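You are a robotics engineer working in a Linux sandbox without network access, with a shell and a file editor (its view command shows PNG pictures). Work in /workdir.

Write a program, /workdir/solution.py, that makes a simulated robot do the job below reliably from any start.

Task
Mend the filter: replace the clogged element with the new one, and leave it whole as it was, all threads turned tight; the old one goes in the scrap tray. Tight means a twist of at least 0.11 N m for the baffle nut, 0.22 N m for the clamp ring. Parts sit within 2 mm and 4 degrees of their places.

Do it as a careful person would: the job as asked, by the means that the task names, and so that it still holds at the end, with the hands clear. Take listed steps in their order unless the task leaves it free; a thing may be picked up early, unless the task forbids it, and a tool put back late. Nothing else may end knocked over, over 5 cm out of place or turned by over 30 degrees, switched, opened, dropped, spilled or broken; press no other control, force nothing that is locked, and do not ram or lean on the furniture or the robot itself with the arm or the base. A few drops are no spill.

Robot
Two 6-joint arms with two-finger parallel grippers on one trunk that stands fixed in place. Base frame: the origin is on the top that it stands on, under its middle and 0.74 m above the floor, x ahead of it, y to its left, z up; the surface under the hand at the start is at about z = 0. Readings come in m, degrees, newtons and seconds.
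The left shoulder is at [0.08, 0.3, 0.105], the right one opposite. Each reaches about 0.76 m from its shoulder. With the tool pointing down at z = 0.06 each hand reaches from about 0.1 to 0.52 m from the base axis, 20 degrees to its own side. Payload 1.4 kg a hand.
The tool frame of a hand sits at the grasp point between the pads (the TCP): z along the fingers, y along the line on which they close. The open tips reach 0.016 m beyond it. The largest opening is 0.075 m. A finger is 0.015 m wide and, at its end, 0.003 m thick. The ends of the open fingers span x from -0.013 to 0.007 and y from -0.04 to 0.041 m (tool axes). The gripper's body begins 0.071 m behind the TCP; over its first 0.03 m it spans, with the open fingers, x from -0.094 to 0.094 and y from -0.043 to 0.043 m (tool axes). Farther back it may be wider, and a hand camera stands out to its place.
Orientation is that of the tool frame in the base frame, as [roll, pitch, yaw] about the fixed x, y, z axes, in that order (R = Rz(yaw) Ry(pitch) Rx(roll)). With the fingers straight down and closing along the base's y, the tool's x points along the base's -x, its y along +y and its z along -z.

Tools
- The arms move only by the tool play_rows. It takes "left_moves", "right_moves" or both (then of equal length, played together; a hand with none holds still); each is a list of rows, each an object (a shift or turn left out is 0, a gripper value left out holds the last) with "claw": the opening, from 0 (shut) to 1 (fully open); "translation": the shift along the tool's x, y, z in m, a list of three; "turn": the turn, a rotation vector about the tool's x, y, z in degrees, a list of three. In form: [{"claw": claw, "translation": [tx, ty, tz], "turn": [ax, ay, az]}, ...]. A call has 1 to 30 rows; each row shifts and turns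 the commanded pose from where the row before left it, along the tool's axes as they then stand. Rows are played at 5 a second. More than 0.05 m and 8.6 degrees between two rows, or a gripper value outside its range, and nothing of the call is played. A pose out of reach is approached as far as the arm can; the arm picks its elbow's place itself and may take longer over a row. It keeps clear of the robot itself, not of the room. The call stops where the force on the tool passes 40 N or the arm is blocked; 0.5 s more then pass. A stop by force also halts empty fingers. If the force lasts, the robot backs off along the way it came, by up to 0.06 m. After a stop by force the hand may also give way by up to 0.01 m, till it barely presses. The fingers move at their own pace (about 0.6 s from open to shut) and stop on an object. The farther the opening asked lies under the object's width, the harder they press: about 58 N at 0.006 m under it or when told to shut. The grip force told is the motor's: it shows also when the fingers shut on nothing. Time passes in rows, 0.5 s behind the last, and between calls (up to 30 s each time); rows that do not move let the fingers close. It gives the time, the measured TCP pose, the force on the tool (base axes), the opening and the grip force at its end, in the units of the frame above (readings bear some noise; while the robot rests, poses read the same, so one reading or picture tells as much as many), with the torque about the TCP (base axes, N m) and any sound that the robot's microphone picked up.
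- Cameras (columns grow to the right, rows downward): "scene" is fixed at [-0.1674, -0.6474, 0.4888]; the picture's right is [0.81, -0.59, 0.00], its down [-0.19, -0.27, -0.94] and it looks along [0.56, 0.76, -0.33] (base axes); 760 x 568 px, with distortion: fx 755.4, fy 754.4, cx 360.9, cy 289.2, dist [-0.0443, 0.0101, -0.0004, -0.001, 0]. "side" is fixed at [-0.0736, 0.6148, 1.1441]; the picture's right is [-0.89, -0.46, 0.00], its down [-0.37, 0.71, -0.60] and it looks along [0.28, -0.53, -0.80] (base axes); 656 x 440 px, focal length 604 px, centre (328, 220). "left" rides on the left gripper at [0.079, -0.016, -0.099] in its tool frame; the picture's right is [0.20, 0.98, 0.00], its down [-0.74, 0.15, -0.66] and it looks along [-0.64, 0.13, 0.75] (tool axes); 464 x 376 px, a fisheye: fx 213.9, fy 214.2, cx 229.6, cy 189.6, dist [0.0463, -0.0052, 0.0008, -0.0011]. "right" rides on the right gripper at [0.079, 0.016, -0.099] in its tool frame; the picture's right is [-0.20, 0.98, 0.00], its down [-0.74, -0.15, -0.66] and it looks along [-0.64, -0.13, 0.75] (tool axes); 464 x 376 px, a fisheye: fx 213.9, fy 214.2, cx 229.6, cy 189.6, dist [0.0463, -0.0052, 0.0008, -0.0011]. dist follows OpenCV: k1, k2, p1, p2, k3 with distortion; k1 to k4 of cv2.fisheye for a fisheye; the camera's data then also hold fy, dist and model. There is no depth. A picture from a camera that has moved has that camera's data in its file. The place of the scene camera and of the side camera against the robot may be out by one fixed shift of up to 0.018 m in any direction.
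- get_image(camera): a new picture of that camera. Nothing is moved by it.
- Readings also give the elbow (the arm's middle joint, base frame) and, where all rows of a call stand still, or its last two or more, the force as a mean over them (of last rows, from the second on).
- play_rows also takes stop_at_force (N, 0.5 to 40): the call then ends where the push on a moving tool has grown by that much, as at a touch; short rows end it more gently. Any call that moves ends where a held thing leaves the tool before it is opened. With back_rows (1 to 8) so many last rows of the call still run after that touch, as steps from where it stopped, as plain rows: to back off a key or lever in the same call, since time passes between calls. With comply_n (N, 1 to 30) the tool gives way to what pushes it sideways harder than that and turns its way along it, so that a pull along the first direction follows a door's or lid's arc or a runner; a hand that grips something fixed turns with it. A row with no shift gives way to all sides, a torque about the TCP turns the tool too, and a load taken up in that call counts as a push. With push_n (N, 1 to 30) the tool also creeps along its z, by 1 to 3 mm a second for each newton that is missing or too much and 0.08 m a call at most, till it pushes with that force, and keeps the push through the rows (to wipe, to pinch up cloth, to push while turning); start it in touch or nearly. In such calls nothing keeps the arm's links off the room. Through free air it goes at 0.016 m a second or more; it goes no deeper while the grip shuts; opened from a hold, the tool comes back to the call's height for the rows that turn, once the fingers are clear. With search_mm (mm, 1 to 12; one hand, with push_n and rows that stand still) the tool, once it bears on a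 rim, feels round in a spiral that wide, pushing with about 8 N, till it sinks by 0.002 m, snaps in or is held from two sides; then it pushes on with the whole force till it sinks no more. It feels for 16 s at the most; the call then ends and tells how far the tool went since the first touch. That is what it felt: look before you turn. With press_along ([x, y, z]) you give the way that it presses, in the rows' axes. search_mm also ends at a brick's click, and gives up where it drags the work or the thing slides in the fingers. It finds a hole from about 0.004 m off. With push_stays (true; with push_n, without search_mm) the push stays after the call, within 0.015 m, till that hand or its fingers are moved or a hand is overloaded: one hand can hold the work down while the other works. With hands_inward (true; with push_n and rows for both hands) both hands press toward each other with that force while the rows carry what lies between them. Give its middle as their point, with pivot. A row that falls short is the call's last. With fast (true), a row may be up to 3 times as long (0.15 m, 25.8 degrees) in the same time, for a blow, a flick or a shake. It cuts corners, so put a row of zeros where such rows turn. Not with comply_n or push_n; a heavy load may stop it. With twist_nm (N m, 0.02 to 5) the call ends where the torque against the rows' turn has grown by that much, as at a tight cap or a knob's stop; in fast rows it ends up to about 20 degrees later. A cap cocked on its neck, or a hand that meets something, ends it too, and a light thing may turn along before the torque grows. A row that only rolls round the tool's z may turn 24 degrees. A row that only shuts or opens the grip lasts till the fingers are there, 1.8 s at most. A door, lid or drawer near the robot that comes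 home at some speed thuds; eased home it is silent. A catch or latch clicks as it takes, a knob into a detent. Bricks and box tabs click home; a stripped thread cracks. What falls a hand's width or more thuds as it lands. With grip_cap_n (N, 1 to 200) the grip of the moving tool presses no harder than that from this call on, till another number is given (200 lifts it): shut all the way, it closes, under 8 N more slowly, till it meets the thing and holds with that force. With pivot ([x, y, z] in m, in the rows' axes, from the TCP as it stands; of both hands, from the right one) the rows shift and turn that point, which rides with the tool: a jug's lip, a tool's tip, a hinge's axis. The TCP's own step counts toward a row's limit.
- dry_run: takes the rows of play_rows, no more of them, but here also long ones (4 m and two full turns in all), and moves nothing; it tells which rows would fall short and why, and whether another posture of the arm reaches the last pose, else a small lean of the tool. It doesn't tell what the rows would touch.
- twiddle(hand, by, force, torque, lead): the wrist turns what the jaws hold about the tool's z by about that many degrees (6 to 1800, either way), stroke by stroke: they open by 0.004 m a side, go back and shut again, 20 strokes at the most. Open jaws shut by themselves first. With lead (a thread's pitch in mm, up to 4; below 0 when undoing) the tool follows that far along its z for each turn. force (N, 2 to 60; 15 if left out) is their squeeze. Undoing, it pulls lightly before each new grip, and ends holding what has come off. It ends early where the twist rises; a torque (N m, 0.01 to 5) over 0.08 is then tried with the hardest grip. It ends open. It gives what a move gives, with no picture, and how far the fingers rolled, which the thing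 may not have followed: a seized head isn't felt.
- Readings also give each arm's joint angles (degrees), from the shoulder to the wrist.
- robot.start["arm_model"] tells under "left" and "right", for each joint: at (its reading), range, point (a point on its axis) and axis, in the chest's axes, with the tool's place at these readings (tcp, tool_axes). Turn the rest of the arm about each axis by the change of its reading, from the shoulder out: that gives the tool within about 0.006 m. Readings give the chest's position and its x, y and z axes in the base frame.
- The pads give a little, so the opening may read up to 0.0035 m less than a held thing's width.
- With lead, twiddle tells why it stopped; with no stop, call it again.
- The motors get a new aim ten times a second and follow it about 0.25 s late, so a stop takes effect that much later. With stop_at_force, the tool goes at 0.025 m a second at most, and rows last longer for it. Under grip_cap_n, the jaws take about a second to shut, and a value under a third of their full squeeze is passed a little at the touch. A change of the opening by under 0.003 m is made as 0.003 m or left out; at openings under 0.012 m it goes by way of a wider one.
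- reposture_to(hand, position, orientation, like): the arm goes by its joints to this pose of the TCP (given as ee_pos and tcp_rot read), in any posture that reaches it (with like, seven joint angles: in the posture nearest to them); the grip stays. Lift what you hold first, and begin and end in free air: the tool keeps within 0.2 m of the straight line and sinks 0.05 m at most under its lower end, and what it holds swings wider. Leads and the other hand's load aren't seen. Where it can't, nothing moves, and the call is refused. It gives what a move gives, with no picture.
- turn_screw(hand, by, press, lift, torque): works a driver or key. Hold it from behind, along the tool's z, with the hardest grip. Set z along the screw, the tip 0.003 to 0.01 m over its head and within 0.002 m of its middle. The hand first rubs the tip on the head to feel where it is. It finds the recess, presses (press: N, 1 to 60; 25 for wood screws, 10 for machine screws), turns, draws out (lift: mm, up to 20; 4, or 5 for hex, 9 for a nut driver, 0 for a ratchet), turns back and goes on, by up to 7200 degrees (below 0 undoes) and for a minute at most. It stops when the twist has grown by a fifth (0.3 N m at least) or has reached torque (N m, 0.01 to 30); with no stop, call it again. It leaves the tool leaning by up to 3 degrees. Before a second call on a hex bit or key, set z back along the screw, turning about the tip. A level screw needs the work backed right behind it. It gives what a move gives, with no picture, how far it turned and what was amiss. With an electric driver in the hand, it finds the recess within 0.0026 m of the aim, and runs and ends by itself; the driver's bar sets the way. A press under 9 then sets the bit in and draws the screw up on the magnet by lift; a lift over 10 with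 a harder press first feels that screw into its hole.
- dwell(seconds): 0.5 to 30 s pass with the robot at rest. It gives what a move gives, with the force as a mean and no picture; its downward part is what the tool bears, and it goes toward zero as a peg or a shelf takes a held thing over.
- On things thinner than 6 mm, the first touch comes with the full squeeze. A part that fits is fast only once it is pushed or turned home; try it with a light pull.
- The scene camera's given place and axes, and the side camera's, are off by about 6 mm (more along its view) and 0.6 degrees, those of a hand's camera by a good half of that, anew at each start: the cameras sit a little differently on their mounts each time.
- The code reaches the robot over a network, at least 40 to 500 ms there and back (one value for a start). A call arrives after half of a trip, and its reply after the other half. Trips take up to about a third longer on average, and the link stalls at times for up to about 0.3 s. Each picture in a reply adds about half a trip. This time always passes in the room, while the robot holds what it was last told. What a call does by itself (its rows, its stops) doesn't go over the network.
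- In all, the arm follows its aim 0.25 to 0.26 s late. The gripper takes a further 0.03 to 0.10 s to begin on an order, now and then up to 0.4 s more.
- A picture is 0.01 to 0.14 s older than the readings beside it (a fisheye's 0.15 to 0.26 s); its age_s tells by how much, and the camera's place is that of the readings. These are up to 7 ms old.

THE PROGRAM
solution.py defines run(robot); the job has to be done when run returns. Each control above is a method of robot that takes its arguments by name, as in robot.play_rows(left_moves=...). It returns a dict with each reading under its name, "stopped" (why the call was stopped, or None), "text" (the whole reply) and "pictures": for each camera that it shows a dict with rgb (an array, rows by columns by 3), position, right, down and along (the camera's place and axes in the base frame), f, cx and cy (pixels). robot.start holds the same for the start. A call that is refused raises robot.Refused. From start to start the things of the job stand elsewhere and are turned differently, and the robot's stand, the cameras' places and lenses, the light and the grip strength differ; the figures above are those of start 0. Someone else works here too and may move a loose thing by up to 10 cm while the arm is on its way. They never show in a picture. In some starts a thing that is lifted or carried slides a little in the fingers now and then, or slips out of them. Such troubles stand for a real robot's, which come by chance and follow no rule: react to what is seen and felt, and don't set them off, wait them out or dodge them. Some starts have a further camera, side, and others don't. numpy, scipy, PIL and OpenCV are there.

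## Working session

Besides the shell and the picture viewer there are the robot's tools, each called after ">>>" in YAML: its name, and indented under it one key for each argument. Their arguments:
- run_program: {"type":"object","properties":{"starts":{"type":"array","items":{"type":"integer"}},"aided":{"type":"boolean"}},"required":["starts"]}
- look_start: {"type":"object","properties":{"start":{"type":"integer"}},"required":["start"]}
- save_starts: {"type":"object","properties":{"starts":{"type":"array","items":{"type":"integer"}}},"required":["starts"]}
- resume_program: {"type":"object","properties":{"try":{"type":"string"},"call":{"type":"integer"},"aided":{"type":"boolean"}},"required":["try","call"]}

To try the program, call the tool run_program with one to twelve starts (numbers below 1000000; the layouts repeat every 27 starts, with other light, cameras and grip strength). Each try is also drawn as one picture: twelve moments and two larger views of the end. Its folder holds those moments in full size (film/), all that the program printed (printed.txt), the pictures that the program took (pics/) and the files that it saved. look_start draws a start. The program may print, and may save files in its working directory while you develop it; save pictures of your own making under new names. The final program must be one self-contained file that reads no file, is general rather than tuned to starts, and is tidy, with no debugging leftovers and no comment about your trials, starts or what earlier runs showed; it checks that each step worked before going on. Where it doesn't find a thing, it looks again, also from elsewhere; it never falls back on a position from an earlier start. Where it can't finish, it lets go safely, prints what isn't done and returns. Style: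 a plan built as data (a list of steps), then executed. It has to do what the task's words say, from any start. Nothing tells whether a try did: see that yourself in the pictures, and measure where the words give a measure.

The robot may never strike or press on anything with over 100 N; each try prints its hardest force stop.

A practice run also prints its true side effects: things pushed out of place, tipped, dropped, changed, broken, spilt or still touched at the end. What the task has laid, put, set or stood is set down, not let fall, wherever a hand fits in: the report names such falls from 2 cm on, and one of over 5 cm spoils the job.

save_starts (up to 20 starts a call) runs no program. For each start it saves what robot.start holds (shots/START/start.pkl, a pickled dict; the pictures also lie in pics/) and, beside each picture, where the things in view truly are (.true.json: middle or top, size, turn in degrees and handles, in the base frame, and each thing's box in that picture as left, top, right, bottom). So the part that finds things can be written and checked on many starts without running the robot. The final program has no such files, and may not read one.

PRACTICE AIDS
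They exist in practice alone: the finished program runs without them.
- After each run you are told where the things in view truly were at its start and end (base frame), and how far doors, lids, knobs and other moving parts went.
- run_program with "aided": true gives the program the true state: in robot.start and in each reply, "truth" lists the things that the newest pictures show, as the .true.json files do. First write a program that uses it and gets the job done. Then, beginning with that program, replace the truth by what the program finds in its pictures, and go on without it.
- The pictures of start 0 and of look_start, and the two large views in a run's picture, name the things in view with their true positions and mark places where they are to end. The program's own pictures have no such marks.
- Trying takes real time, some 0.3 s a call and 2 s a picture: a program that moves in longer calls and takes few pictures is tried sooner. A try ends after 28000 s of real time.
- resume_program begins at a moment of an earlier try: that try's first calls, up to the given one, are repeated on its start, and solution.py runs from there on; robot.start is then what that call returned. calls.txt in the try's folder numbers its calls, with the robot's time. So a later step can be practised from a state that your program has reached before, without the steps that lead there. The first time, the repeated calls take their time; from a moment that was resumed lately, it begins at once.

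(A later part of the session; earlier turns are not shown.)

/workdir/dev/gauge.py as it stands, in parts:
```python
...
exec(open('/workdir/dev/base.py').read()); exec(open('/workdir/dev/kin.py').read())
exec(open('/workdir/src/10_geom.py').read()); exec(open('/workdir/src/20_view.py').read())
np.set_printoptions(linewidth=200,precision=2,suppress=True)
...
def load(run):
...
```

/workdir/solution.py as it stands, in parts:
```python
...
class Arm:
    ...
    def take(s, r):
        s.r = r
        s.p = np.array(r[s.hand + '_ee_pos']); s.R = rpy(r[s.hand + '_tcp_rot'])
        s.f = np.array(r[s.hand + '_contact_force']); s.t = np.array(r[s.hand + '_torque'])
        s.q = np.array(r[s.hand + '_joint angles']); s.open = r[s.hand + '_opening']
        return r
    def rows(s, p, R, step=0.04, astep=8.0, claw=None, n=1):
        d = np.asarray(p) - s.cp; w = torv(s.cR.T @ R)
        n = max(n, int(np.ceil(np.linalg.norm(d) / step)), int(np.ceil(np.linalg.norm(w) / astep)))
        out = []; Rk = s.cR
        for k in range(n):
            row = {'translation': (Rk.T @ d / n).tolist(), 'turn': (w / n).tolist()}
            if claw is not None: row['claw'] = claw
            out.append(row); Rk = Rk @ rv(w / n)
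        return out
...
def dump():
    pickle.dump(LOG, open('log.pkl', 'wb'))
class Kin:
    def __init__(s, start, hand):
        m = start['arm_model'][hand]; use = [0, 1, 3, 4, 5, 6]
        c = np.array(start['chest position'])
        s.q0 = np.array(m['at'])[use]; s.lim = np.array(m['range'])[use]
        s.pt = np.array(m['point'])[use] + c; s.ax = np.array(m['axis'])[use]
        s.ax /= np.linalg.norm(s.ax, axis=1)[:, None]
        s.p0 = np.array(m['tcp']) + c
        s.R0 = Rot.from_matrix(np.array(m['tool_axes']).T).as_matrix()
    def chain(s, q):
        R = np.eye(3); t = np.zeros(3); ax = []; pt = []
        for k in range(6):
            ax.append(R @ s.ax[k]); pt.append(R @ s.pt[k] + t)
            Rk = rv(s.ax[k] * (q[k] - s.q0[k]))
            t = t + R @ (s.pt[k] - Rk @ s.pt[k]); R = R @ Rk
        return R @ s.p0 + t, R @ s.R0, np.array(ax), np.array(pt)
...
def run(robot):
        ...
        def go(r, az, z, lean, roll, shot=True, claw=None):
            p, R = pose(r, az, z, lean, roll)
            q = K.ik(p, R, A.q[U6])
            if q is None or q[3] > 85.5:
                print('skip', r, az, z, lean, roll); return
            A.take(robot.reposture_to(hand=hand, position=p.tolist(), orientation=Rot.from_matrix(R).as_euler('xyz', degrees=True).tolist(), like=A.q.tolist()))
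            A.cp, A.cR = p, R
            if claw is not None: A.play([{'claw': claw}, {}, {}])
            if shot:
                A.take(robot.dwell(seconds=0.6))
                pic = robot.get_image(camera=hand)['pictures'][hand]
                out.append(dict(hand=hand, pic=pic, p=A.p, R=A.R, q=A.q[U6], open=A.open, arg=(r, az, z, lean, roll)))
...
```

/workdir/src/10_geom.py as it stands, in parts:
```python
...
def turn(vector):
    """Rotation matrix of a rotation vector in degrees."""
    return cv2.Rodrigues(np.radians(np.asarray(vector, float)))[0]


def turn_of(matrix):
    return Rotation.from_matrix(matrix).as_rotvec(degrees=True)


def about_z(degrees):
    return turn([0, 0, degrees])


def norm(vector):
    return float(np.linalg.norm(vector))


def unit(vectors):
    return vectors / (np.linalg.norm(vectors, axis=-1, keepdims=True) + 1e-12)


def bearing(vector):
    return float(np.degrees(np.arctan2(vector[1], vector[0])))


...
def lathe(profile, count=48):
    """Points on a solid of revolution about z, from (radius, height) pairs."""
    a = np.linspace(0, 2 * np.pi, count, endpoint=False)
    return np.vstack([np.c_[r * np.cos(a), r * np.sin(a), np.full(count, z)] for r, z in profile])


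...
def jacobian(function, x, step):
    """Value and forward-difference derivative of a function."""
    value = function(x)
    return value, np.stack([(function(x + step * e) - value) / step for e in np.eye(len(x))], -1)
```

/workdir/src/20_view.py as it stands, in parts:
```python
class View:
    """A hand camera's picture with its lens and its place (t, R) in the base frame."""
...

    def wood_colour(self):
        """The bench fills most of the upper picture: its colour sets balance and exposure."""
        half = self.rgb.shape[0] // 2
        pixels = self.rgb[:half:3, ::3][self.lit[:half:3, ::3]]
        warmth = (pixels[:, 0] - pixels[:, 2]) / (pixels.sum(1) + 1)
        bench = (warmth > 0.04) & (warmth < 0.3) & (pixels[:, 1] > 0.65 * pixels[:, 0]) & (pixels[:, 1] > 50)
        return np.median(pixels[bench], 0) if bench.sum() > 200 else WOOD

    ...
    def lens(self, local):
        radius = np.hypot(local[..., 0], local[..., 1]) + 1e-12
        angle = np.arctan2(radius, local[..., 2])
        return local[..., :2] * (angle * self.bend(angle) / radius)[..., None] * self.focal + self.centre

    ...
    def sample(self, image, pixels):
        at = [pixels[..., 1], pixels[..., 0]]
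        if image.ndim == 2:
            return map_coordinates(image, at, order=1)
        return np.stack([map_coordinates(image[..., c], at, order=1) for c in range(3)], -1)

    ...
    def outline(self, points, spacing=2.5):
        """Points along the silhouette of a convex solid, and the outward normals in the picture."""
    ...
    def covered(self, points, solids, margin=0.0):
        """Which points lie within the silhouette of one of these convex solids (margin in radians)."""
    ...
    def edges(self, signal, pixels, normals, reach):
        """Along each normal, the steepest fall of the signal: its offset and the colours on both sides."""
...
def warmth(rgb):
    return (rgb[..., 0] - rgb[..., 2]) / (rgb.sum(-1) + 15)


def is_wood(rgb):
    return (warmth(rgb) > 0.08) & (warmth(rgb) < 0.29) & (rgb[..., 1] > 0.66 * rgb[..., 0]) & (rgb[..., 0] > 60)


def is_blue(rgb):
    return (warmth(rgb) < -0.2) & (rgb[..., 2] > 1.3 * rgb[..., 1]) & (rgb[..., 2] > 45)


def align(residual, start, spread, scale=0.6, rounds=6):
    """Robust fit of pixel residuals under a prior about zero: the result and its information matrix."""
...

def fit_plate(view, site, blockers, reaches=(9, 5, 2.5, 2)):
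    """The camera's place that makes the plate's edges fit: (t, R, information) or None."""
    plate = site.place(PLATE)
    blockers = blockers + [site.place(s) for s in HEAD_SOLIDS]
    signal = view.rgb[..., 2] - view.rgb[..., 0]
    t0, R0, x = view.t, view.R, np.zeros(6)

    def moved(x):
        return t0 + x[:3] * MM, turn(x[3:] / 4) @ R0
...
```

View /workdir/v/a.png

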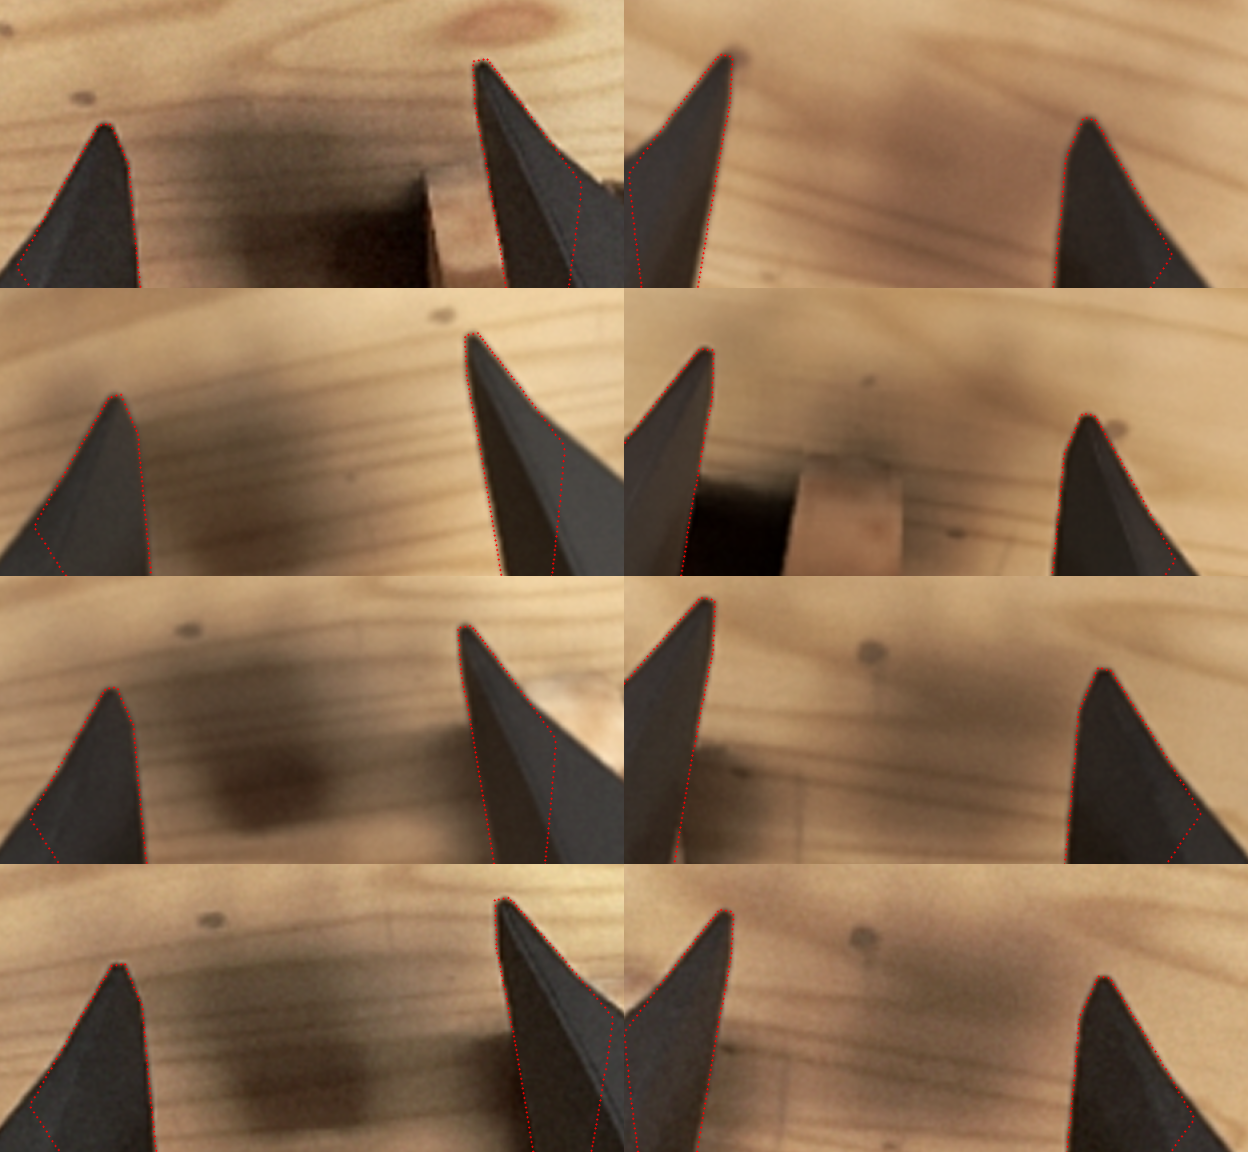

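```bash
cd /workdir
cat > src/15_parts.py <<'EOF'
WOOD = np.array([205, 170, 125], np.float32)
PLATE = box([-50, 50], [-75, 75], [0, 3]) * MM
HEAD_SOLIDS = [box([-33, 33], [-31, 31], [3, 45]) * MM, box([-11, 11], [-64, 64], [12, 34]) * MM,
               lathe([(30, 45), (30, 72), (23, 130), (5, 147)], 16) * MM]
FINGER = np.vstack([box([-5.6, 5.9], [0.2, 2.9], [16]), box([-38.2, 7.1], [0.2, 9.1], [-24])]) * MM
FINGER_BULK = np.vstack([FINGER, box([-92, 9], [0, 26], [-71]) * MM])
PALM = box([-94, 12], [-66, 66], [-71, -101]) * MM
OPEN = 0.075


def fingers(shape, opening):
    return [(shape + [0, opening / 2, 0]) * [1, side, 1] for side in (-1, 1)]


class Frame:
    """A place and a turn."""

    def __init__(self, p, R=np.eye(3)):
        self.p, self.R = np.array(p, float), np.array(R, float)

    def place(self, points):
        return np.asarray(points) @ self.R.T + self.p

    def local(self, points):
        return (np.asarray(points) - self.p) @ self.R

    def __matmul__(self, other):
        return Frame(self.place(other.p), self.R @ other.R)

    def inverse(self):
        return Frame(-self.p @ self.R, self.R.T)

    def shifted(self, shift):
        return Frame(self.p + shift, self.R)

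    def turned(self, vector, pivot=None):
        pivot, R = self.p if pivot is None else pivot, turn(vector)
        return Frame(pivot + R @ (self.p - pivot), R @ self.R)

    def toward(self, other, share):
        return Frame(self.p + share * (other.p - self.p), turn(share * turn_of(other.R @ self.R.T)) @ self.R)


EOF
python3 - <<'EOF'
s=open('/workdir/src/20_view.py').read()
s=s[:s.index("def fit_plate(")]
s+='''def fit_camera(view, seek, reaches, spread):
    """Move the camera till known edges fit the picture: (its frame, the fit's information) or None.

    seek(reach) gives the edges as points, their normals in the picture and the pixels where they were found.
    The six unknowns are a shift in mm and a turn in quarter degrees.
    """
    start, x = Frame(view.t, view.R), np.zeros(6)
    try:
        for reach in reaches:
            points, normals, found = seek(reach)
            if len(points) < 30:
                return None

            def residual(x):
                return ((view.lens(nudged(start, x).local(points)) - found) * normals).sum(1)

            x, information, error = align(residual, x, spread, max(0.4, reach / 5))
            view.stand(nudged(start, x))
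    finally:
        view.stand(start)
    return (nudged(start, x), information) if (np.abs(error) < 0.8).sum() > max(30, 0.7 * len(error)) else None


def nudged(frame, x):
    return Frame(frame.p + x[:3] * MM, turn(x[3:] / 4) @ frame.R)


def gap(measured, expected):
    """The nudge that takes one frame to the other."""
    return np.r_[(measured.p - expected.p) / MM, 4 * turn_of(measured.R @ expected.R.T)]


def fit_plate(view, site, blockers, reaches):
    plate = site.place(PLATE)
    blockers = blockers + [site.place(solid) for solid in HEAD_SOLIDS]
    signal = view.rgb[..., 2] - view.rgb[..., 0]

    def seek(reach):
        points, normals = view.outline(plate)
        found, inner, outer, good = view.edges(signal, view.pixels(points), normals, reach)
        good &= is_wood(outer) & (warmth(inner) < 0.06) & ~is_blue(inner) & ~view.covered(points, blockers, 0.015)
        return points[good], normals[good], found[good]

    return fit_camera(view, seek, reaches, [25] * 6)


def fit_fingers(view, opening):
    """The camera's frame in the tool's, from the finger tips against the bench. The view stands in the tool's frame."""
    def tips(spacing):
        points, normals = (np.vstack(x) for x in zip(*(view.outline(f, spacing) for f in fingers(FINGER, opening))))
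        return points[points[:, 2] > -8 * MM], normals[points[:, 2] > -8 * MM]

    def seek(reach):
        points, normals = tips(1.2)
        found, inner, outer, good = view.edges(-view.rgb[..., 0], view.pixels(points), normals, reach)
        good &= is_wood(outer) & (inner[:, 0] < 0.75 * outer[:, 0])
        return points[good], normals[good], found[good]

    points, normals = tips(2.0)
    shifts = box(*[np.arange(-15, 15.1, 1.5)] * 3) * MM
    pixels = view.lens((points - view.t - shifts[:, None]) @ view.R)
    bench = np.clip(cv2.GaussianBlur(view.rgb[..., 0] - 0.5 * view.rgb[..., 2], (0, 0), 0.8), 20, 90)
    contrast = (view.sample(bench, pixels + 2 * normals) - view.sample(bench, pixels - 2 * normals)).mean(1)
    view.t = view.t + shifts[contrast.argmax()]
    return fit_camera(view, seek, (3, 2), [10, 10, 10, 0.3, 0.3, 0.3])


def search_plate(view, near, yaws):
    """The frame of the grey rectangle on the bench round a point, or None."""
    edge = np.vstack([box([-50, 50], np.linspace(-70, 70, 15), [0]), box(np.linspace(-45, 45, 10), [-75, 75], [0])]) * MM
    outward = np.where(np.abs(edge) > [49 * MM, 74 * MM, 1], np.sign(edge), 0) * 5 * MM
    shifts = box(*[np.arange(-24, 24.1, 3)] * 2, [0]) * MM + [near[0], near[1], 3 * MM]
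    wood, grey = (cv2.GaussianBlur(mask.astype(np.float32), (0, 0), 1.2) for mask in
                  (is_wood(view.rgb) & view.lit, (warmth(view.rgb) < 0.06) & ~is_blue(view.rgb) & view.lit))
    best = 0.0, None
    for yaw in yaws:
        outer, inner = (view.pixels((edge + s * outward) @ about_z(yaw).T + shifts[:, None]) for s in (1, -1))
        score = (view.sample(wood, outer) * view.sample(grey, inner)).mean(1)
        if score.max() > best[0]:
            best = score.max(), Frame(shifts[score.argmax()] * [1, 1, 0], about_z(yaw))
    return best[1] if best[0] > 0.4 else None


def blobs(mask, least):
    """The pixels of each connected patch, largest first."""
    count, labels, stats, _ = cv2.connectedComponentsWithStats(mask.astype(np.uint8))
    order = sorted(range(1, count), key=lambda k: -stats[k, cv2.CC_STAT_AREA])
    return [np.argwhere(labels == k)[:, ::-1].astype(float) for k in order if stats[k, cv2.CC_STAT_AREA] >= least]


'''
s=s.replace('''    def wood_colour(self):''','''    def stand(self, frame):
        self.t, self.R = frame.p, frame.R

    def wood_colour(self):''')
open('/workdir/src/20_view.py','w').write(s)
EOF
cat > src/30_arm.py <<'EOF'
JOINTS = [0, 1, 3, 4, 5, 6]
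FRICTION = np.array([0.45, 1.1, 0.9, 0.88, 0.95, 0.92])
DROOP = np.array([0.0, -0.4, -0.15, 0.0, 0.0, 0.1])
SAG = np.array([0.0, 0.11, 0.22, 0.45, 0.0, 0.0])
SLOP = np.array([0.12, 0.08, 0.08, 0.18, 0.18, 0.25])
# The arm's errors: joint zeros (6), sag of the three pitch joints (3), base shift (3), camera mount (6).
ERROR_SPREAD = np.r_[4, 1.5, 1.5, 3, 3, 3, 0.05, 0.08, 0.2, 15, 15, 1.0, 5, 5, 5, 1.5, 1.5, 1.5]


class Trouble(Exception):
    """A step can't go on."""


class Chain:
    """The arm as its motors read it."""

    def __init__(self, start, side):
        model, chest = start["arm_model"][side], np.array(start["chest position"])
        self.home = np.array(model["at"])[JOINTS]
        self.range = np.array(model["range"])[JOINTS]
        self.points = np.array(model["point"])[JOINTS] + chest
        self.axes = unit(np.array(model["axis"])[JOINTS])
        self.tool = Frame(np.array(model["tcp"]) + chest, Rotation.from_matrix(np.array(model["tool_axes"]).T).as_matrix())

    def links(self, q):
        R, t, axes, points = np.eye(3), np.zeros(3), [], []
        for axis, point, angle in zip(self.axes, self.points, q - self.home):
            axes.append(R @ axis)
            points.append(R @ point + t)
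            R = R @ turn(axis * angle)
            t = points[-1] - R @ point
        return Frame(t, R) @ self.tool, np.array(axes), np.array(points)

    def pose(self, q):
        return self.links(q)[0]

    def solve(self, frame, seed):
        q = np.array(seed, float)
        for _ in range(30):
            tool, axes, points = self.links(q)
            miss = np.r_[frame.p - tool.p, np.radians(turn_of(frame.R @ tool.R.T))]
            if norm(miss) < 2e-5:
                return q
            slope = np.vstack([np.cross(axes, tool.p - points).T, axes.T])
            step = np.degrees(np.linalg.solve(slope.T @ slope + 1e-6 * np.eye(6), slope.T @ miss))
            q += step / max(1, np.abs(step).max() / 25)
        return None

    def allows(self, q, margin):
        return q is not None and bool(np.all(q > self.range[:, 0] + margin) and np.all(q < self.range[:, 1] - margin))

    def weight(self, q):
        """Gravity's rough torque on each joint."""
        tool, axes, points = self.links(q)
        masses = np.array([0, 1.2, 1.0, 0.5, 0, 0.9])
        middles = np.array([points[0], points[1:3].mean(0), points[2:4].mean(0), points[4], points[4],
                            tool.place([-0.04, 0, -0.12])])
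        mass, moment = np.cumsum(masses[::-1])[::-1], np.cumsum((masses[:, None] * middles)[::-1], 0)[::-1]
        return (np.cross(moment - mass[:, None] * points, -9.8 * UP) * axes).sum(1)


class Arm:
    """One arm, calibrated by its camera. All frames that it takes and gives are true ones."""

    def __init__(self, robot, side):
        self.robot, self.side = robot, side
        self.chain = Chain(robot.start, side)
        self.shoulder = self.chain.points[0] * [1, 1, 0]
        self.inward = -np.sign(self.shoulder[1])
        self.errors, self.slop = np.zeros(len(ERROR_SPREAD)), np.zeros(6)
        self.band, self.droop = FRICTION.copy(), DROOP.copy()
        self.fixes, self.finger_fixes = [], []
        self.q, self.command, self.held = self.chain.home, None, None
        self.read(robot.start)
        first = View(robot.start["pictures"][side])
        self.built_mount = self.chain.pose(self.q).inverse() @ Frame(first.t, first.R)
        self.note_fingers(first)

    def read(self, reply):
        self.reply = reply
        told = Frame(reply[self.side + "_ee_pos"],
                     Rotation.from_euler("xyz", reply[self.side + "_tcp_rot"], degrees=True).as_matrix())
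        angles = np.array(reply[self.side + "_joint angles"])[JOINTS]
        exact = self.chain.solve(told, angles)
        self.q = angles if exact is None else exact
        self.opening = reply[self.side + "_opening"]
        return reply

    # Calibration

    def bent(self, q, errors, weight=None):
        weight = self.chain.weight(q) if weight is None else weight
        return q + errors[:6] + (SAG + np.r_[0, errors[6:9], 0, 0]) * weight

    def pose(self, q=None):
        q = self.q if q is None else q
        return self.chain.pose(self.bent(q, self.errors) + self.slop).shifted(self.errors[9:12] * MM)

    def mount(self, errors=None):
        return nudged(self.built_mount, (self.errors if errors is None else errors)[12:])

    def joints(self, frame, seed=None):
        """The readings at which the tool truly has this frame, or None."""
        seed = self.q if seed is None else seed
        true = self.chain.solve(frame.shifted(-self.errors[9:12] * MM), self.bent(seed, self.errors))
        if true is None:
            return None
        return true - (self.bent(true - self.errors[:6], self.errors) - (true - self.errors[:6])) - self.slop

    def note_fingers(self, view):
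        stood = Frame(view.t, view.R)
        view.stand(self.built_mount)
        fix = fit_fingers(view, self.opening)
        view.stand(stood)
        if fix:
            self.finger_fixes.append(fix)
            self.calibrate()

    def camera_slope(self, q):
        """How the camera is nudged by a degree at each joint."""
        tool, axes, points = self.chain.links(self.bent(q, self.errors))
        return np.vstack([np.cross(axes, tool.place(self.mount().p) - points).T * np.radians(1) / MM, 4 * axes.T])

    def note_fix(self, camera, information):
        """Take a measured camera frame into the arm's model; what it leaves is the gears' present slop."""
        slope = self.camera_slope(self.q) * SLOP
        own = np.linalg.inv(4 * information + 1e-4 * np.eye(6)) + 0.15 ** 2 * np.eye(6)
        trust = np.linalg.inv(own + slope @ slope.T)
        self.fixes.append((self.q, self.chain.weight(self.q), camera, np.linalg.cholesky(trust).T))
        self.slop = np.zeros(6)
        self.calibrate()
        self.slop = SLOP * (slope.T @ trust @ gap(camera, self.pose() @ self.mount()))

    def calibrate(self):
        def residual(errors):
            mount = self.mount(errors)
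            parts = [errors / ERROR_SPREAD]
            for camera, information in self.finger_fixes:
                parts.append(np.linalg.cholesky(information + 1e-6 * np.eye(6)).T @ gap(camera, mount))
            for q, weight, camera, root in self.fixes:
                tool = self.chain.pose(self.bent(q, errors, weight)).shifted(errors[9:12] * MM)
                parts.append(root @ gap(camera, tool @ mount))
            return np.concatenate(parts)

        for _ in range(3 if len(self.fixes) < 6 else 1):
            error, slope = jacobian(residual, self.errors, 1e-3)
            self.errors = self.errors - np.linalg.lstsq(slope, error, rcond=None)[0]

    def hand_solids(self):
        tool = self.pose()
        solids = fingers(FINGER_BULK, self.opening) + [PALM]
        return [tool.place(solid) for solid in solids]

    def look(self):
        self.read(self.robot.dwell(seconds=0.5))
        view = View(self.robot.get_image(camera=self.side)["pictures"][self.side])
        view.stand(self.pose() @ self.mount())
        return view

    # Motion

    def relax(self):
        """Aim the motors at where the arm is, so that the aim is known and nothing is strained."""
        self.command = self.q + self.droop
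        aim = self.chain.pose(self.command)
        self.read(self.robot.reposture_to(
            hand=self.side, position=aim.p.tolist(), like=np.insert(self.command, 2, 0).tolist(),
            orientation=Rotation.from_matrix(aim.R).as_euler("xyz", degrees=True).tolist()))

    def rows(self, commands):
        rows, last = [], self.command
        for command in commands:
            before, after = self.chain.pose(last), self.chain.pose(command)
            count = int(max(norm(after.p - before.p) / 0.045, norm(turn_of(after.R @ before.R.T)) / 8.3)) + 1
            for k in range(1, count + 1):
                after = self.chain.pose(last + (command - last) * k / count)
                step = before.inverse() @ after
                rows.append(({"translation": step.p.tolist(), "turn": turn_of(step.R).tolist()}, last + (command - last) * k / count))
                before = after
            last = command
        return rows

    def follow(self, path, learn=True, **options):
        """Take the joints through these readings, leading each by its friction. False if the call was stopped."""
        if self.command is None:
            self.relax()
        commands, command, at, way = [], self.command, self.q, np.zeros(6)
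        for q in path:
            moves = np.abs(q - at) > 0.06
            way = np.where(moves, np.sign(q - at), way)
            command = np.where(moves, q + way * self.band + self.droop, command)
            command = np.clip(command, self.chain.range[:, 0] + 0.8, self.chain.range[:, 1] - 0.8)
            at = np.where(moves, q, at)
            commands.append(command)
        start, rows = self.q, self.rows(commands)
        for k in range(0, len(rows), 30):
            reply = self.read(self.robot.play_rows(**{self.side + "_moves": [row for row, _ in rows[k:k + 30]]}, **options))
            self.command = rows[k:k + 30][-1][1]
            if reply["stopped"] or "out of reach" in reply["text"]:
                self.command = None
                return False
        if learn:
            surprise = np.clip(self.command - self.q - way * self.band - self.droop, -0.8, 0.8)
            surprise *= (way != 0) & (np.abs(self.q - start) > 0.1)
            self.droop += 0.25 * surprise
            self.band = np.clip(self.band + 0.12 * way * surprise, 0.6 * FRICTION, 1.6 * FRICTION)
        return True

    def path_through(self, frames):
        path, q = [], self.q
        for frame in frames:
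            q = self.joints(frame, q)
            if not self.chain.allows(q, 0.5):
                raise Trouble("a pose is out of the %s arm's reach" % self.side)
            path.append(q)
        return path

    def line(self, goal, step=0.012, **options):
        here = self.pose()
        count = int(max(norm(goal.p - here.p) / step, norm(turn_of(goal.R @ here.R.T)) / 6)) + 1
        return self.follow(self.path_through([here.toward(goal, k / count) for k in range(1, count + 1)]), **options)

    def swing(self, goal):
        """Go to these readings joint by joint."""
        count = int(np.abs((goal - self.q) / [4, 4, 4, 5, 5, 6]).max()) + 1
        return self.follow([self.q + (goal - self.q) * k / count for k in range(1, count + 1)])

    def settle(self, goal, within=0.6 * MM, tries=5):
        """Trim till the tool rests on the goal. Returns what is left."""
        for _ in range(tries):
            if norm(self.pose().p - goal.p) < within and norm(turn_of(self.pose().R @ goal.R.T)) < 1:
                break
            self.line(goal)
        return norm(self.pose().p - goal.p)

    def claw(self, opening, force=None):
        options = {"grip_cap_n": force} if force else {}
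        self.read(self.robot.play_rows(**{self.side + "_moves": [{"claw": float(np.clip(opening / OPEN, 0, 1))}]}, **options))
        return self.opening

    def stance(self, point, lean=0.0, roll=0.0):
        """A tool frame at a point: fingers down, leaning away from the shoulder and rolled about the upright."""
        heading = bearing(point - self.shoulder)
        return Frame(point, about_z(heading + roll) @ turn([0, -lean, 0]) @ TOOL_DOWN)

    def around(self, radius, heading, z):
        return self.shoulder + about_z(heading) @ [radius, 0, z]


EOF
cat > dev/dbg.py <<'EOF'
import pickle
np.set_printoptions(linewidth=200, precision=2, suppress=True)
SHOTS = []
def truth(robot, cam):
    r = robot.get_image(camera=cam)
    return {t['name']: t for t in r.get('truth', [])}
def show(a, tag, goal=None):
    P = a.pose(); r = a.reply
    e = '' if goal is None else f' err={(P.p-goal.p)*1e3} rot={turn_of(P.R@goal.R.T)}'
    lag = '' if a.command is None else f' lag={a.command-a.q}'
    print(f"{tag} t={r['time_s']} p={P.p*1e3}{e}{lag} f={r[a.side+'_contact_force']} tq={r[a.side+'_torque']} o={a.opening} g={r[a.side+'_finger_force']} {r['stopped'] or ''}", *[f'{k}:{v}' for k, v in r.items() if 'sound' in k or 'hear' in k])
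def keep(a, view, tag):
    SHOTS.append(dict(tag=tag, side=a.side, view=view, tool=a.pose(), q=a.q, opening=a.opening))
def save(**k):
    out = []
    for s in SHOTS:
        v = s['view']
        out.append(dict(s, tool=(s['tool'].p, s['tool'].R), view=dict(rgb=v.rgb.clip(0, 255).astype(np.uint8), position=v.t, right=v.R[:, 0], down=v.R[:, 1], along=v.R[:, 2], f=v.focal[0], fy=v.focal[1], cx=v.centre[0], cy=v.centre[1], dist=v.k)))
    pickle.dump((out, k), open('shots.pkl', 'wb'))
EOF
cat > dev/e4.py <<'EOF'
def fix(a, site, tag=''):
    v = a.look(); before = a.pose()
    if len(a.fixes) < 2:
        seen = search_plate(v, site.p, bearing(site.R[:, 0]) + np.arange(-9, 9.1, 3))
        if seen is not None: v.stand(site @ seen.inverse() @ Frame(v.t, v.R))
    r = fit_plate(v, site, a.hand_solids(), (9, 5, 2.5, 2) if len(a.fixes) < 4 else (4, 2.5, 2))
    if r:
        a.note_fix(*r); v.stand(a.pose() @ a.mount())
        print('fix', tag, 'moved', (a.pose().p - before.p) * 1e3, turn_of(a.pose().R @ before.R.T), 'slop', a.slop, 'left', gap(r[0], Frame(v.t, v.R)))
    else: print('no fix', tag)
    keep(a, v, tag)
    return v
def prep(robot):
    T = {t['name']: t for t in robot.start['truth']}
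    F = np.array(T['clamp ring']['centre']) * [1, 1, 0]; site = Frame(F)
    a = Arm(robot, 'right' if F[1] <= 0 else 'left')
    print(a.errors)
    az = bearing(F - a.shoulder); r = norm(F - a.shoulder)
    def go(rad, h, z, lean, roll=0): a.swing(a.joints(a.stance(a.around(rad, h, z), lean, roll)))
    go(.24, 0, .19, 10); go(.25, az, .2, 12); fix(a, site); a.note_fingers(a.look())
    go(.28, az - 18 * a.inward, .19, 12, 25 * a.inward); fix(a, site)
    go(r, az, .18, 16, 0); fix(a, site)
    go(r, az, .18, 16, 70); fix(a, site)
    go(r, az, .18, 16, -70); fix(a, site)
    go(r, az, .17, 12, 0)
    a.line(a.stance(F + [0, 0, .122], 1)); fix(a, site)
    return a, site
def run(robot):
    a, site = prep(robot); F = site.p
    print(a.errors)
    for roll, z in [(0, .1), (60, .1), (60, .12), (-60, .1), (-60, .085), (0, .12), (0, .085)]:
        g = a.stance(F + [0, 0, z], 0, roll)
        a.line(g); show(a, 'line', g)
        for k in range(3): a.line(g); print('   trim', (a.pose().p - g.p) * 1e3)
        fix(a, site, f'{roll} {z}')
    print(a.errors, a.band, a.droop)
    for z in np.arange(.080, .064, -.002):
        g = a.stance(F + [0, 0, z], 0, 0); a.line(g, learn=False); show(a, 'down', g)
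    fix(a, site, 'low')
    a.relax(); show(a, 'relax'); print(a.reply['text'][-300:])
    a.line(a.stance(F + [0, 0, .12], 0, 0))
    save(F=F)
EOF
cat > mk.sh <<'EOF'
#!/bin/bash
cd /workdir; cat src/*.py "$@" > solution.py; python3 -m py_compile solution.py && wc -l solution.py
EOF
chmod +x mk.sh; ./mk.sh dev/dbg.py dev/e4.py
python3 - <<'EOF'
s=open('/workdir/src/30_arm.py').read()
s=s.replace("        return true - (self.bent(true - self.errors[:6], self.errors) - (true - self.errors[:6])) - self.slop\n","""        q = true - self.errors[:6]
        for _ in range(2):
            q = q + true - self.slop - self.bent(q, self.errors)
        return q
""")
open('/workdir/src/30_arm.py','w').write(s)
EOF
./mk.sh dev/dbg.py dev/e4.py; python3 - <<'EOF'
import pickle,time
exec(open('/workdir/solution.py').read())
for run in ['006_start2','006_start0']:
  o,T,st=pickle.load(open(f'/workdir/runs/{run}/cal.pkl','rb'))
  class Rb: start=pickle.load(open('/workdir/shots/'+run[9:]+'/start.pkl','rb'))
  site=Frame(np.array(T['clamp ring']['centre'])*[1,1,0])
  a=Arm(Rb,'right'); t0=time.time()
  for x in o[2:15]:
    a.q=a.chain.solve(Frame(x['p'],x['R']),x['q']); a.opening=x['open']
    def look():
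        v=View(x['pic']); v.stand(a.pose()@a.mount()); return v
    a.look=look; fix(a,site)
  print(a.errors,time.time()-t0)
EOF
```

```text
637 solution.py
640 solution.py
fix  moved [ 1.01  1.29 10.11] [ 1.55 -1.12  1.08] slop [ 0. -0. -0.  0. -0. -0.] left [ 0.63  0.52  0.87 -0.46  0.56 -0.06]
fix  moved [-0.18 -0.03 -0.83] [-0.04 -0.08  0.02] slop [-0.    0.01  0.   -0.01  0.02 -0.01] left [ 0.04  0.11  0.06 -0.09  0.04 -0.01]
fix  moved [ 0.46  0.23 -0.3 ] [ 0.07 -0.03 -0.05] slop [-0.01  0.01  0.   -0.07  0.01  0.01] left [ 0.87  0.66  0.5  -0.54  0.75 -0.04]
fix  moved [-1.99 -1.16 -0.28] [-0.16 -0.43  0.09] slop [ 0.04 -0.02 -0.01  0.02  0.09 -0.09] left [-1.23  0.13 -0.52 -0.09 -1.06 -0.04]
fix  moved [ 0.87  0.19 -1.11] [ 0.04  0.32 -0.22] slop [-0.07  0.07  0.04 -0.08 -0.02  0.1 ] left [10.54 -2.47 -1.21  2.2   8.72  0.24]
fix  moved [-0.29  0.02  1.02] [ 0.06 -0.17  0.29] slop [ 0.01 -0.03 -0.02 -0.04  0.   -0.11] left [ 0.01 -1.38 -0.4   1.09 -0.14  0.35]
fix  moved [0.17 0.24 0.07] [ 0.03 -0.01 -0.11] slop [ 0.   -0.02 -0.02 -0.07  0.   -0.01] left [-0.44 -0.34 -0.25  0.35 -0.47  0.02]
fix  moved [-0.58 -0.48 -0.13] [-0.2  -0.07 -0.01] slop [ 0.03 -0.01 -0.    0.03  0.06  0.01] left [-0.58  0.59 -0.32 -0.54 -0.63 -0.09]
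fix  moved [ 2.01 -0.27 -0.06] [ 0.13 -0.14 -0.35] slop [-0.18 -0.01 -0.02 -0.14  0.14  0.1 ] left [ 0.25 -0.2  -0.02  0.19  0.18 -0.01]
fix  moved [-0.5  -0.19 -1.29] [-0.27  0.21 -0.07] slop [-0.13  0.12  0.07 -0.06  0.09  0.16] left [ 1.42 -0.36 -0.44  0.36  1.36 -0.01]
fix  moved [-0.73  0.87  1.45] [ 0.26 -0.07  0.43] slop [ 0.03 -0.04 -0.04 -0.05 -0.01 -0.1 ] left [ 0.25  0.19  0.19 -0.17  0.25  0.01]
fix  moved [-0.03 -0.41 -0.16] [-0.11  0.02 -0.05] slop [ 0.01 -0.02 -0.01  0.01  0.03 -0.06] left [ 0.05  0.1   0.08 -0.1   0.06 -0.  ]
fix  moved [-0.3   0.02  0.38] [0.09 0.03 0.06] slop [ 0.02 -0.06 -0.03  0.04 -0.04 -0.08] left [ 0.27 -1.07 -0.22  0.74  0.1   0.33]
[ 0.1  -0.84 -1.02 -0.18  0.1  -0.97 -0.   -0.02  0.09 -1.42  0.18 -0.03  6.76  0.93 -6.39 -0.43 -1.68 -0.16] 0.6841645240783691
fix  moved [ 10.12 -12.75  -0.67] [-4.25 -0.82  1.41] slop [-0.    0.   -0.    0.01  0.01 -0.01] left [ 1.22  1.06  1.26 -0.88  1.04 -0.04]
fix  moved [0.83 0.49 1.43] [-0.13  0.04 -0.04] slop [-0.01 -0.02 -0.02  0.01  0.04 -0.01] left [ 0.01  0.12  0.17 -0.11  0.02 -0.03]
fix  moved [0.52 0.22 0.2 ] [ 0.02  0.04 -0.09] slop [-0.02 -0.01 -0.01 -0.04  0.03  0.03] left [ 0.22  0.18  0.15 -0.15  0.19 -0.02]
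fix  moved [-1.91  0.79 -0.49] [ 0.06 -0.37  0.38] slop [ 0.12  0.01 -0.   -0.09 -0.05 -0.17] left [-0.77  0.74 -0.3  -0.54 -0.69 -0.06]
fix  moved [ 0.89 -0.47 -1.31] [-0.1   0.17 -0.33] slop [-0.03  0.11  0.08 -0.09  0.    0.05] left [ 1.89  0.27 -0.12 -0.24  1.55  0.02]
fix  moved [-0.7   0.45  1.75] [ 0.19 -0.19  0.42] slop [ 0.07 -0.05 -0.05 -0.01 -0.04 -0.21] left [-0.83  0.05 -0.07  0.   -0.72 -0.06]
fix  moved [1.14 0.73 0.15] [ 0.03 -0.26 -0.21] slop [ 0.01 -0.03 -0.05 -0.19  0.07 -0.04] left [ 0.13  0.3   0.15 -0.27  0.09 -0.02]
fix  moved [-0.14  0.73 -0.43] [0.02 0.46 0.06] slop [ 0.03  0.05  0.   -0.15 -0.12 -0.07] left [ 0.74 -0.28  0.27  0.32  0.81  0.04]
fix  moved [ 1.41 -0.61  0.65] [ 0.03 -0.22 -0.48] slop [-0.14 -0.03 -0.05 -0.16  0.07  0.19] left [-0.2  -0.46 -0.2   0.48 -0.26 -0.01]
fix  moved [-0.58 -0.57 -1.49] [-0.34  0.24 -0.08] slop [-0.11  0.13  0.09 -0.07  0.05  0.24] left [ 0.99 -0.32 -0.45  0.31  0.97 -0.04]
fix  moved [-0.69  0.99  1.29] [ 0.25 -0.08  0.55] slop [ 0.09 -0.03 -0.03 -0.02 -0.05 -0.09] left [-0.41  0.   -0.06  0.03 -0.41  0.01]
fix  moved [ 0.06 -0.24  0.31] [-0.05 -0.05 -0.04] slop [ 0.06 -0.05 -0.04  0.03  0.01 -0.06] left [-0.22  0.07  0.03 -0.05 -0.24 -0.01]
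fix  moved [-0.62  0.37 -0.18] [0.03 0.12 0.17] slop [ 0.12 -0.03 -0.02  0.05 -0.13 -0.12] left [-0.77  0.52  0.1  -0.37 -0.55 -0.13]
[ 0.61 -0.79  0.16  3.23  2.85 -1.9  -0.    0.    0.21 15.56  5.43 -0.72  1.55  0.48  2.33  0.12  0.39 -0.13] 0.691910982131958
```

>>> run_program:
  starts: [0]
  aided: true

```text
start 0: the program ran to its end; ended at 85 s after 77 calls; force stops 0; side effects: none; picture: runs/007_start0/film.png
truly, at the start (base frame, m): new element middle [0.388, -0.193, 0.018], turned 177.0 degrees; filter bowl middle [0.26, -0.05, 0.098], turned -90.0 degrees; baffle nut middle [0.26, -0.05, 0.098], turned -90.0 degrees; clamp ring middle [0.26, -0.05, 0.057], turned -90.0 degrees; clogged element middle [0.26, -0.05, 0.072], turned -90.0 degrees; scrap top [0.177, 0.148, 0.004], turned -95.0 degrees; scrap tray middle [0.177, 0.148, 0.015], turned -95.0 degrees; filter leaflet middle [0.589, -0.05, 0.234], turned -90.0 degrees
truly, at the end (base frame, m): new element middle [0.388, -0.193, 0.018], turned 177.0 degrees; filter bowl middle [0.26, -0.05, 0.098], turned -90.0 degrees; baffle nut middle [0.26, -0.05, 0.098], turned -90.0 degrees; clamp ring middle [0.26, -0.05, 0.057], turned -90.0 degrees; clogged element middle [0.26, -0.05, 0.072], turned -90.0 degrees; scrap top [0.177, 0.148, 0.004], turned -95.0 degrees; scrap tray middle [0.177, 0.148, 0.015], turned -95.0 degrees; filter leaflet middle [0.589, -0.05, 0.234], turned -90.0 degrees
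 0.6] tq=[-0.03, 0.07, 0.05] o=0.075 g=0.1 
   trim [ 0.42 -1.04 -0.64]
   trim [-0.19 -0.65 -0.38]
   trim [-0.61  0.25  0.12]
fix 0 0.085 moved [ 0.37 -0.2   0.06] [-0.03 -0.04  0.19] slop [-0.1  -0.07 -0.07 -0.03  0.22 -0.13] left [-0.38 -0.44 -0.23  0.5  -0.59  0.04]
[ 0.72 -0.51 -0.19  3.38  2.91 -1.7   0.01 -0.01  0.13 16.15  3.4  -0.61  1.51  0.62  2.48  0.29  0.42  0.03] [0.27 1.19 1.05 0.77 0.7  1.11] [-0.   -0.12 -0.18 -0.14 -0.12  0.02]
down t=75.2 p=[260.22 -50.3   81.59] err=[ 0.22 -0.3   1.59] rot=[ 0.03 -0.16 -0.01] lag=[ 0.26  1.26  1.01 -1.11  0.47  0.93] f=[1.3, -0.4, 5.6] tq=[-0.03, 0.06, 0.02] o=0.075 g=0.0 
down t=76.1 p=[259.63 -49.51  81.54] err=[-0.37  0.49  3.54] rot=[ 0.16 -0.01 -0.01] lag=[ 0.2   1.27  1.45 -1.54 -0.73  0.87] f=[1.9, 2.1, 7.9] tq=[-0.12, 0.07, -0.02] o=0.075 g=0.0 
down t=76.9 p=[260.04 -49.91  81.39] err=[0.04 0.09 5.39] rot=[ 0.03 -0.15  0.19] lag=[ 0.18  1.33  1.79 -1.97  0.48 -0.97] f=[1.5, 2.3, 9.2] tq=[-0.18, 0.01, -0.02] o=0.075 g=0.1 
down t=77.7 p=[260.73 -50.5   80.65] err=[ 0.73 -0.5   6.65] rot=[ 0.16 -0.01 -0.21] lag=[-0.06  1.41  1.98 -2.21 -0.73  1.14] f=[0.3, 0.3, 9.1] tq=[-0.05, -0.05, 0.08] o=0.075 g=0.1 
down t=78.6 p=[259.93 -49.92  80.89] err=[-0.07  0.08  8.89] rot=[ 0.03 -0.17 -0.01] lag=[ 0.2   1.48  2.39 -2.71  0.47  1.05] f=[2.1, 0.9, 9.6] tq=[-0.1, 0.06, 0.02] o=0.075 g=0.1 
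down t=79.4 p=[260.92 -50.32  80.97] err=[ 0.92 -0.32 10.97] rot=[ 0.39 -0.19 -0.11] lag=[-0.07  1.78  2.53 -2.84 -0.74 -1.  ] f=[1.3, 1.1, 13.1] tq=[-0.17, -0.01, -0.09] o=0.075 g=0.1 
down t=80.4 p=[260.48 -49.28  80.69] err=[ 0.48  0.72 12.69] rot=[ 0.56 -0.62 -0.01] lag=[ 0.18  2.09  2.58 -2.81  0.42  1.05] f=[1.7, 1.7, 12.9] tq=[-0.13, 0.05, 0.06] o=0.075 g=0.1 
down t=81.4 p=[261.18 -49.77  80.53] err=[ 1.18  0.23 14.53] rot=[ 0.76 -0.52 -0.11] lag=[-0.11  2.26  2.8  -3.09 -0.77 -1.03] f=[0.5, 1.7, 13.4] tq=[-0.21, 0.05, -0.03] o=0.075 g=0.1 
fix low moved [-1.36  0.26  0.99] [-0.01  0.07 -0.  ] slop [ 0.06 -0.16 -0.11  0.18  0.14  0.05] left [ 0.41  0.77  0.6  -0.88  0.56 -0.11]
relax t=83.6 p=[259.65 -49.52  82.99] lag=[-0.1   0.04 -0.02 -0.35 -0.23 -0.07] f=[0.5, 1.8, 2.0] tq=[-0.15, 0.03, -0.03] o=0.075 g=0.1 
force: [0.5, 1.8, 2.0]
right_torque: [-0.15, 0.03, -0.03]
right_opening: 0.075
right_finger_force: 0.1
right_joint angles: [52.3, 16.9, 0.0, 93.4, 64.0, 87.0, 3.5]
right_elbow: [0.119, -0.223, 0.358]
chest position: [0.0001, 0.0, 0.105]
chest axes: [[1.0, 0.0, 0.0], [0.0, 1.0, 0.0], [0.0, 0.0, 1.0]]
```

```bash
cd /workdir; head -44 runs/007_start0/printed.txt | cut -c1-150 | grep -v "^fix" | sed 's/rot=.*//' | paste - - - - | cut -c1-200
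```

```text
[ 0.    0.    0.    0.    0.    0.    0.    0.    0.    0.    0.    0.    1.65  0.47  2.44  0.07  0.11 -0.1 ]	[ 0.75 -0.54 -0.04  3.29  2.97 -1.72 -0.01 -0.01  0.05 15.21  3.96 -0.23  1.46  0.4   2.36
   trim [ 0.81  0.89 -0.31]	   trim [-1.08  0.46 -0.49]	line t=40.1 p=[260.78 -50.17  99.04] err=[ 0.78 -0.17 -0.96] 	   trim [ 0.3  -0.42 -1.04]
   trim [-1.17 -1.54 -0.78]	   trim [ 0.79 -0.24 -0.1 ]	line t=44.9 p=[259.65 -49.74 118.71] err=[-0.35  0.26 -1.29] 	   trim [-0.88 -2.04 -0.72]
   trim [0.87 0.55 1.33]	   trim [ 0.44  1.49 -0.37]	line t=53.8 p=[260.95 -51.1   99.39] err=[ 0.95 -1.1  -0.61] 	   trim [ 0.57  0.21 -1.11]
   trim [-0.89 -1.87 -0.39]	   trim [-0.74  0.51  0.11]	line t=58.7 p=[259.56 -51.07  86.03] err=[-0.44 -1.07  1.03] 	   trim [ 0.39  0.54 -0.78]
   trim [-0.72 -2.2   0.05]	   trim [-0.78  0.05 -0.64]	line t=65.4 p=[259.85 -50.02 120.39] err=[-0.15 -0.02  0.39] 	   trim [-0.32 -0.68  0.65]
   trim [0.93 0.19 0.25]	   trim [0.52 0.5  0.4 ]	line t=70.6 p=[258.36 -51.64  85.12] err=[-1.64 -1.64  0.12] 	   trim [ 0.42 -1.04 -0.64]
   trim [-0.19 -0.65 -0.38]	   trim [-0.61  0.25  0.12]	[ 0.72 -0.51 -0.19  3.38  2.91 -1.7   0.01 -0.01  0.13 16.15  3.4  -0.61  1.51  0.62  2.48  0.29  0.42  0.03] [0.27 1.19 1.05 0.77 0.7  1.11] [-
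```

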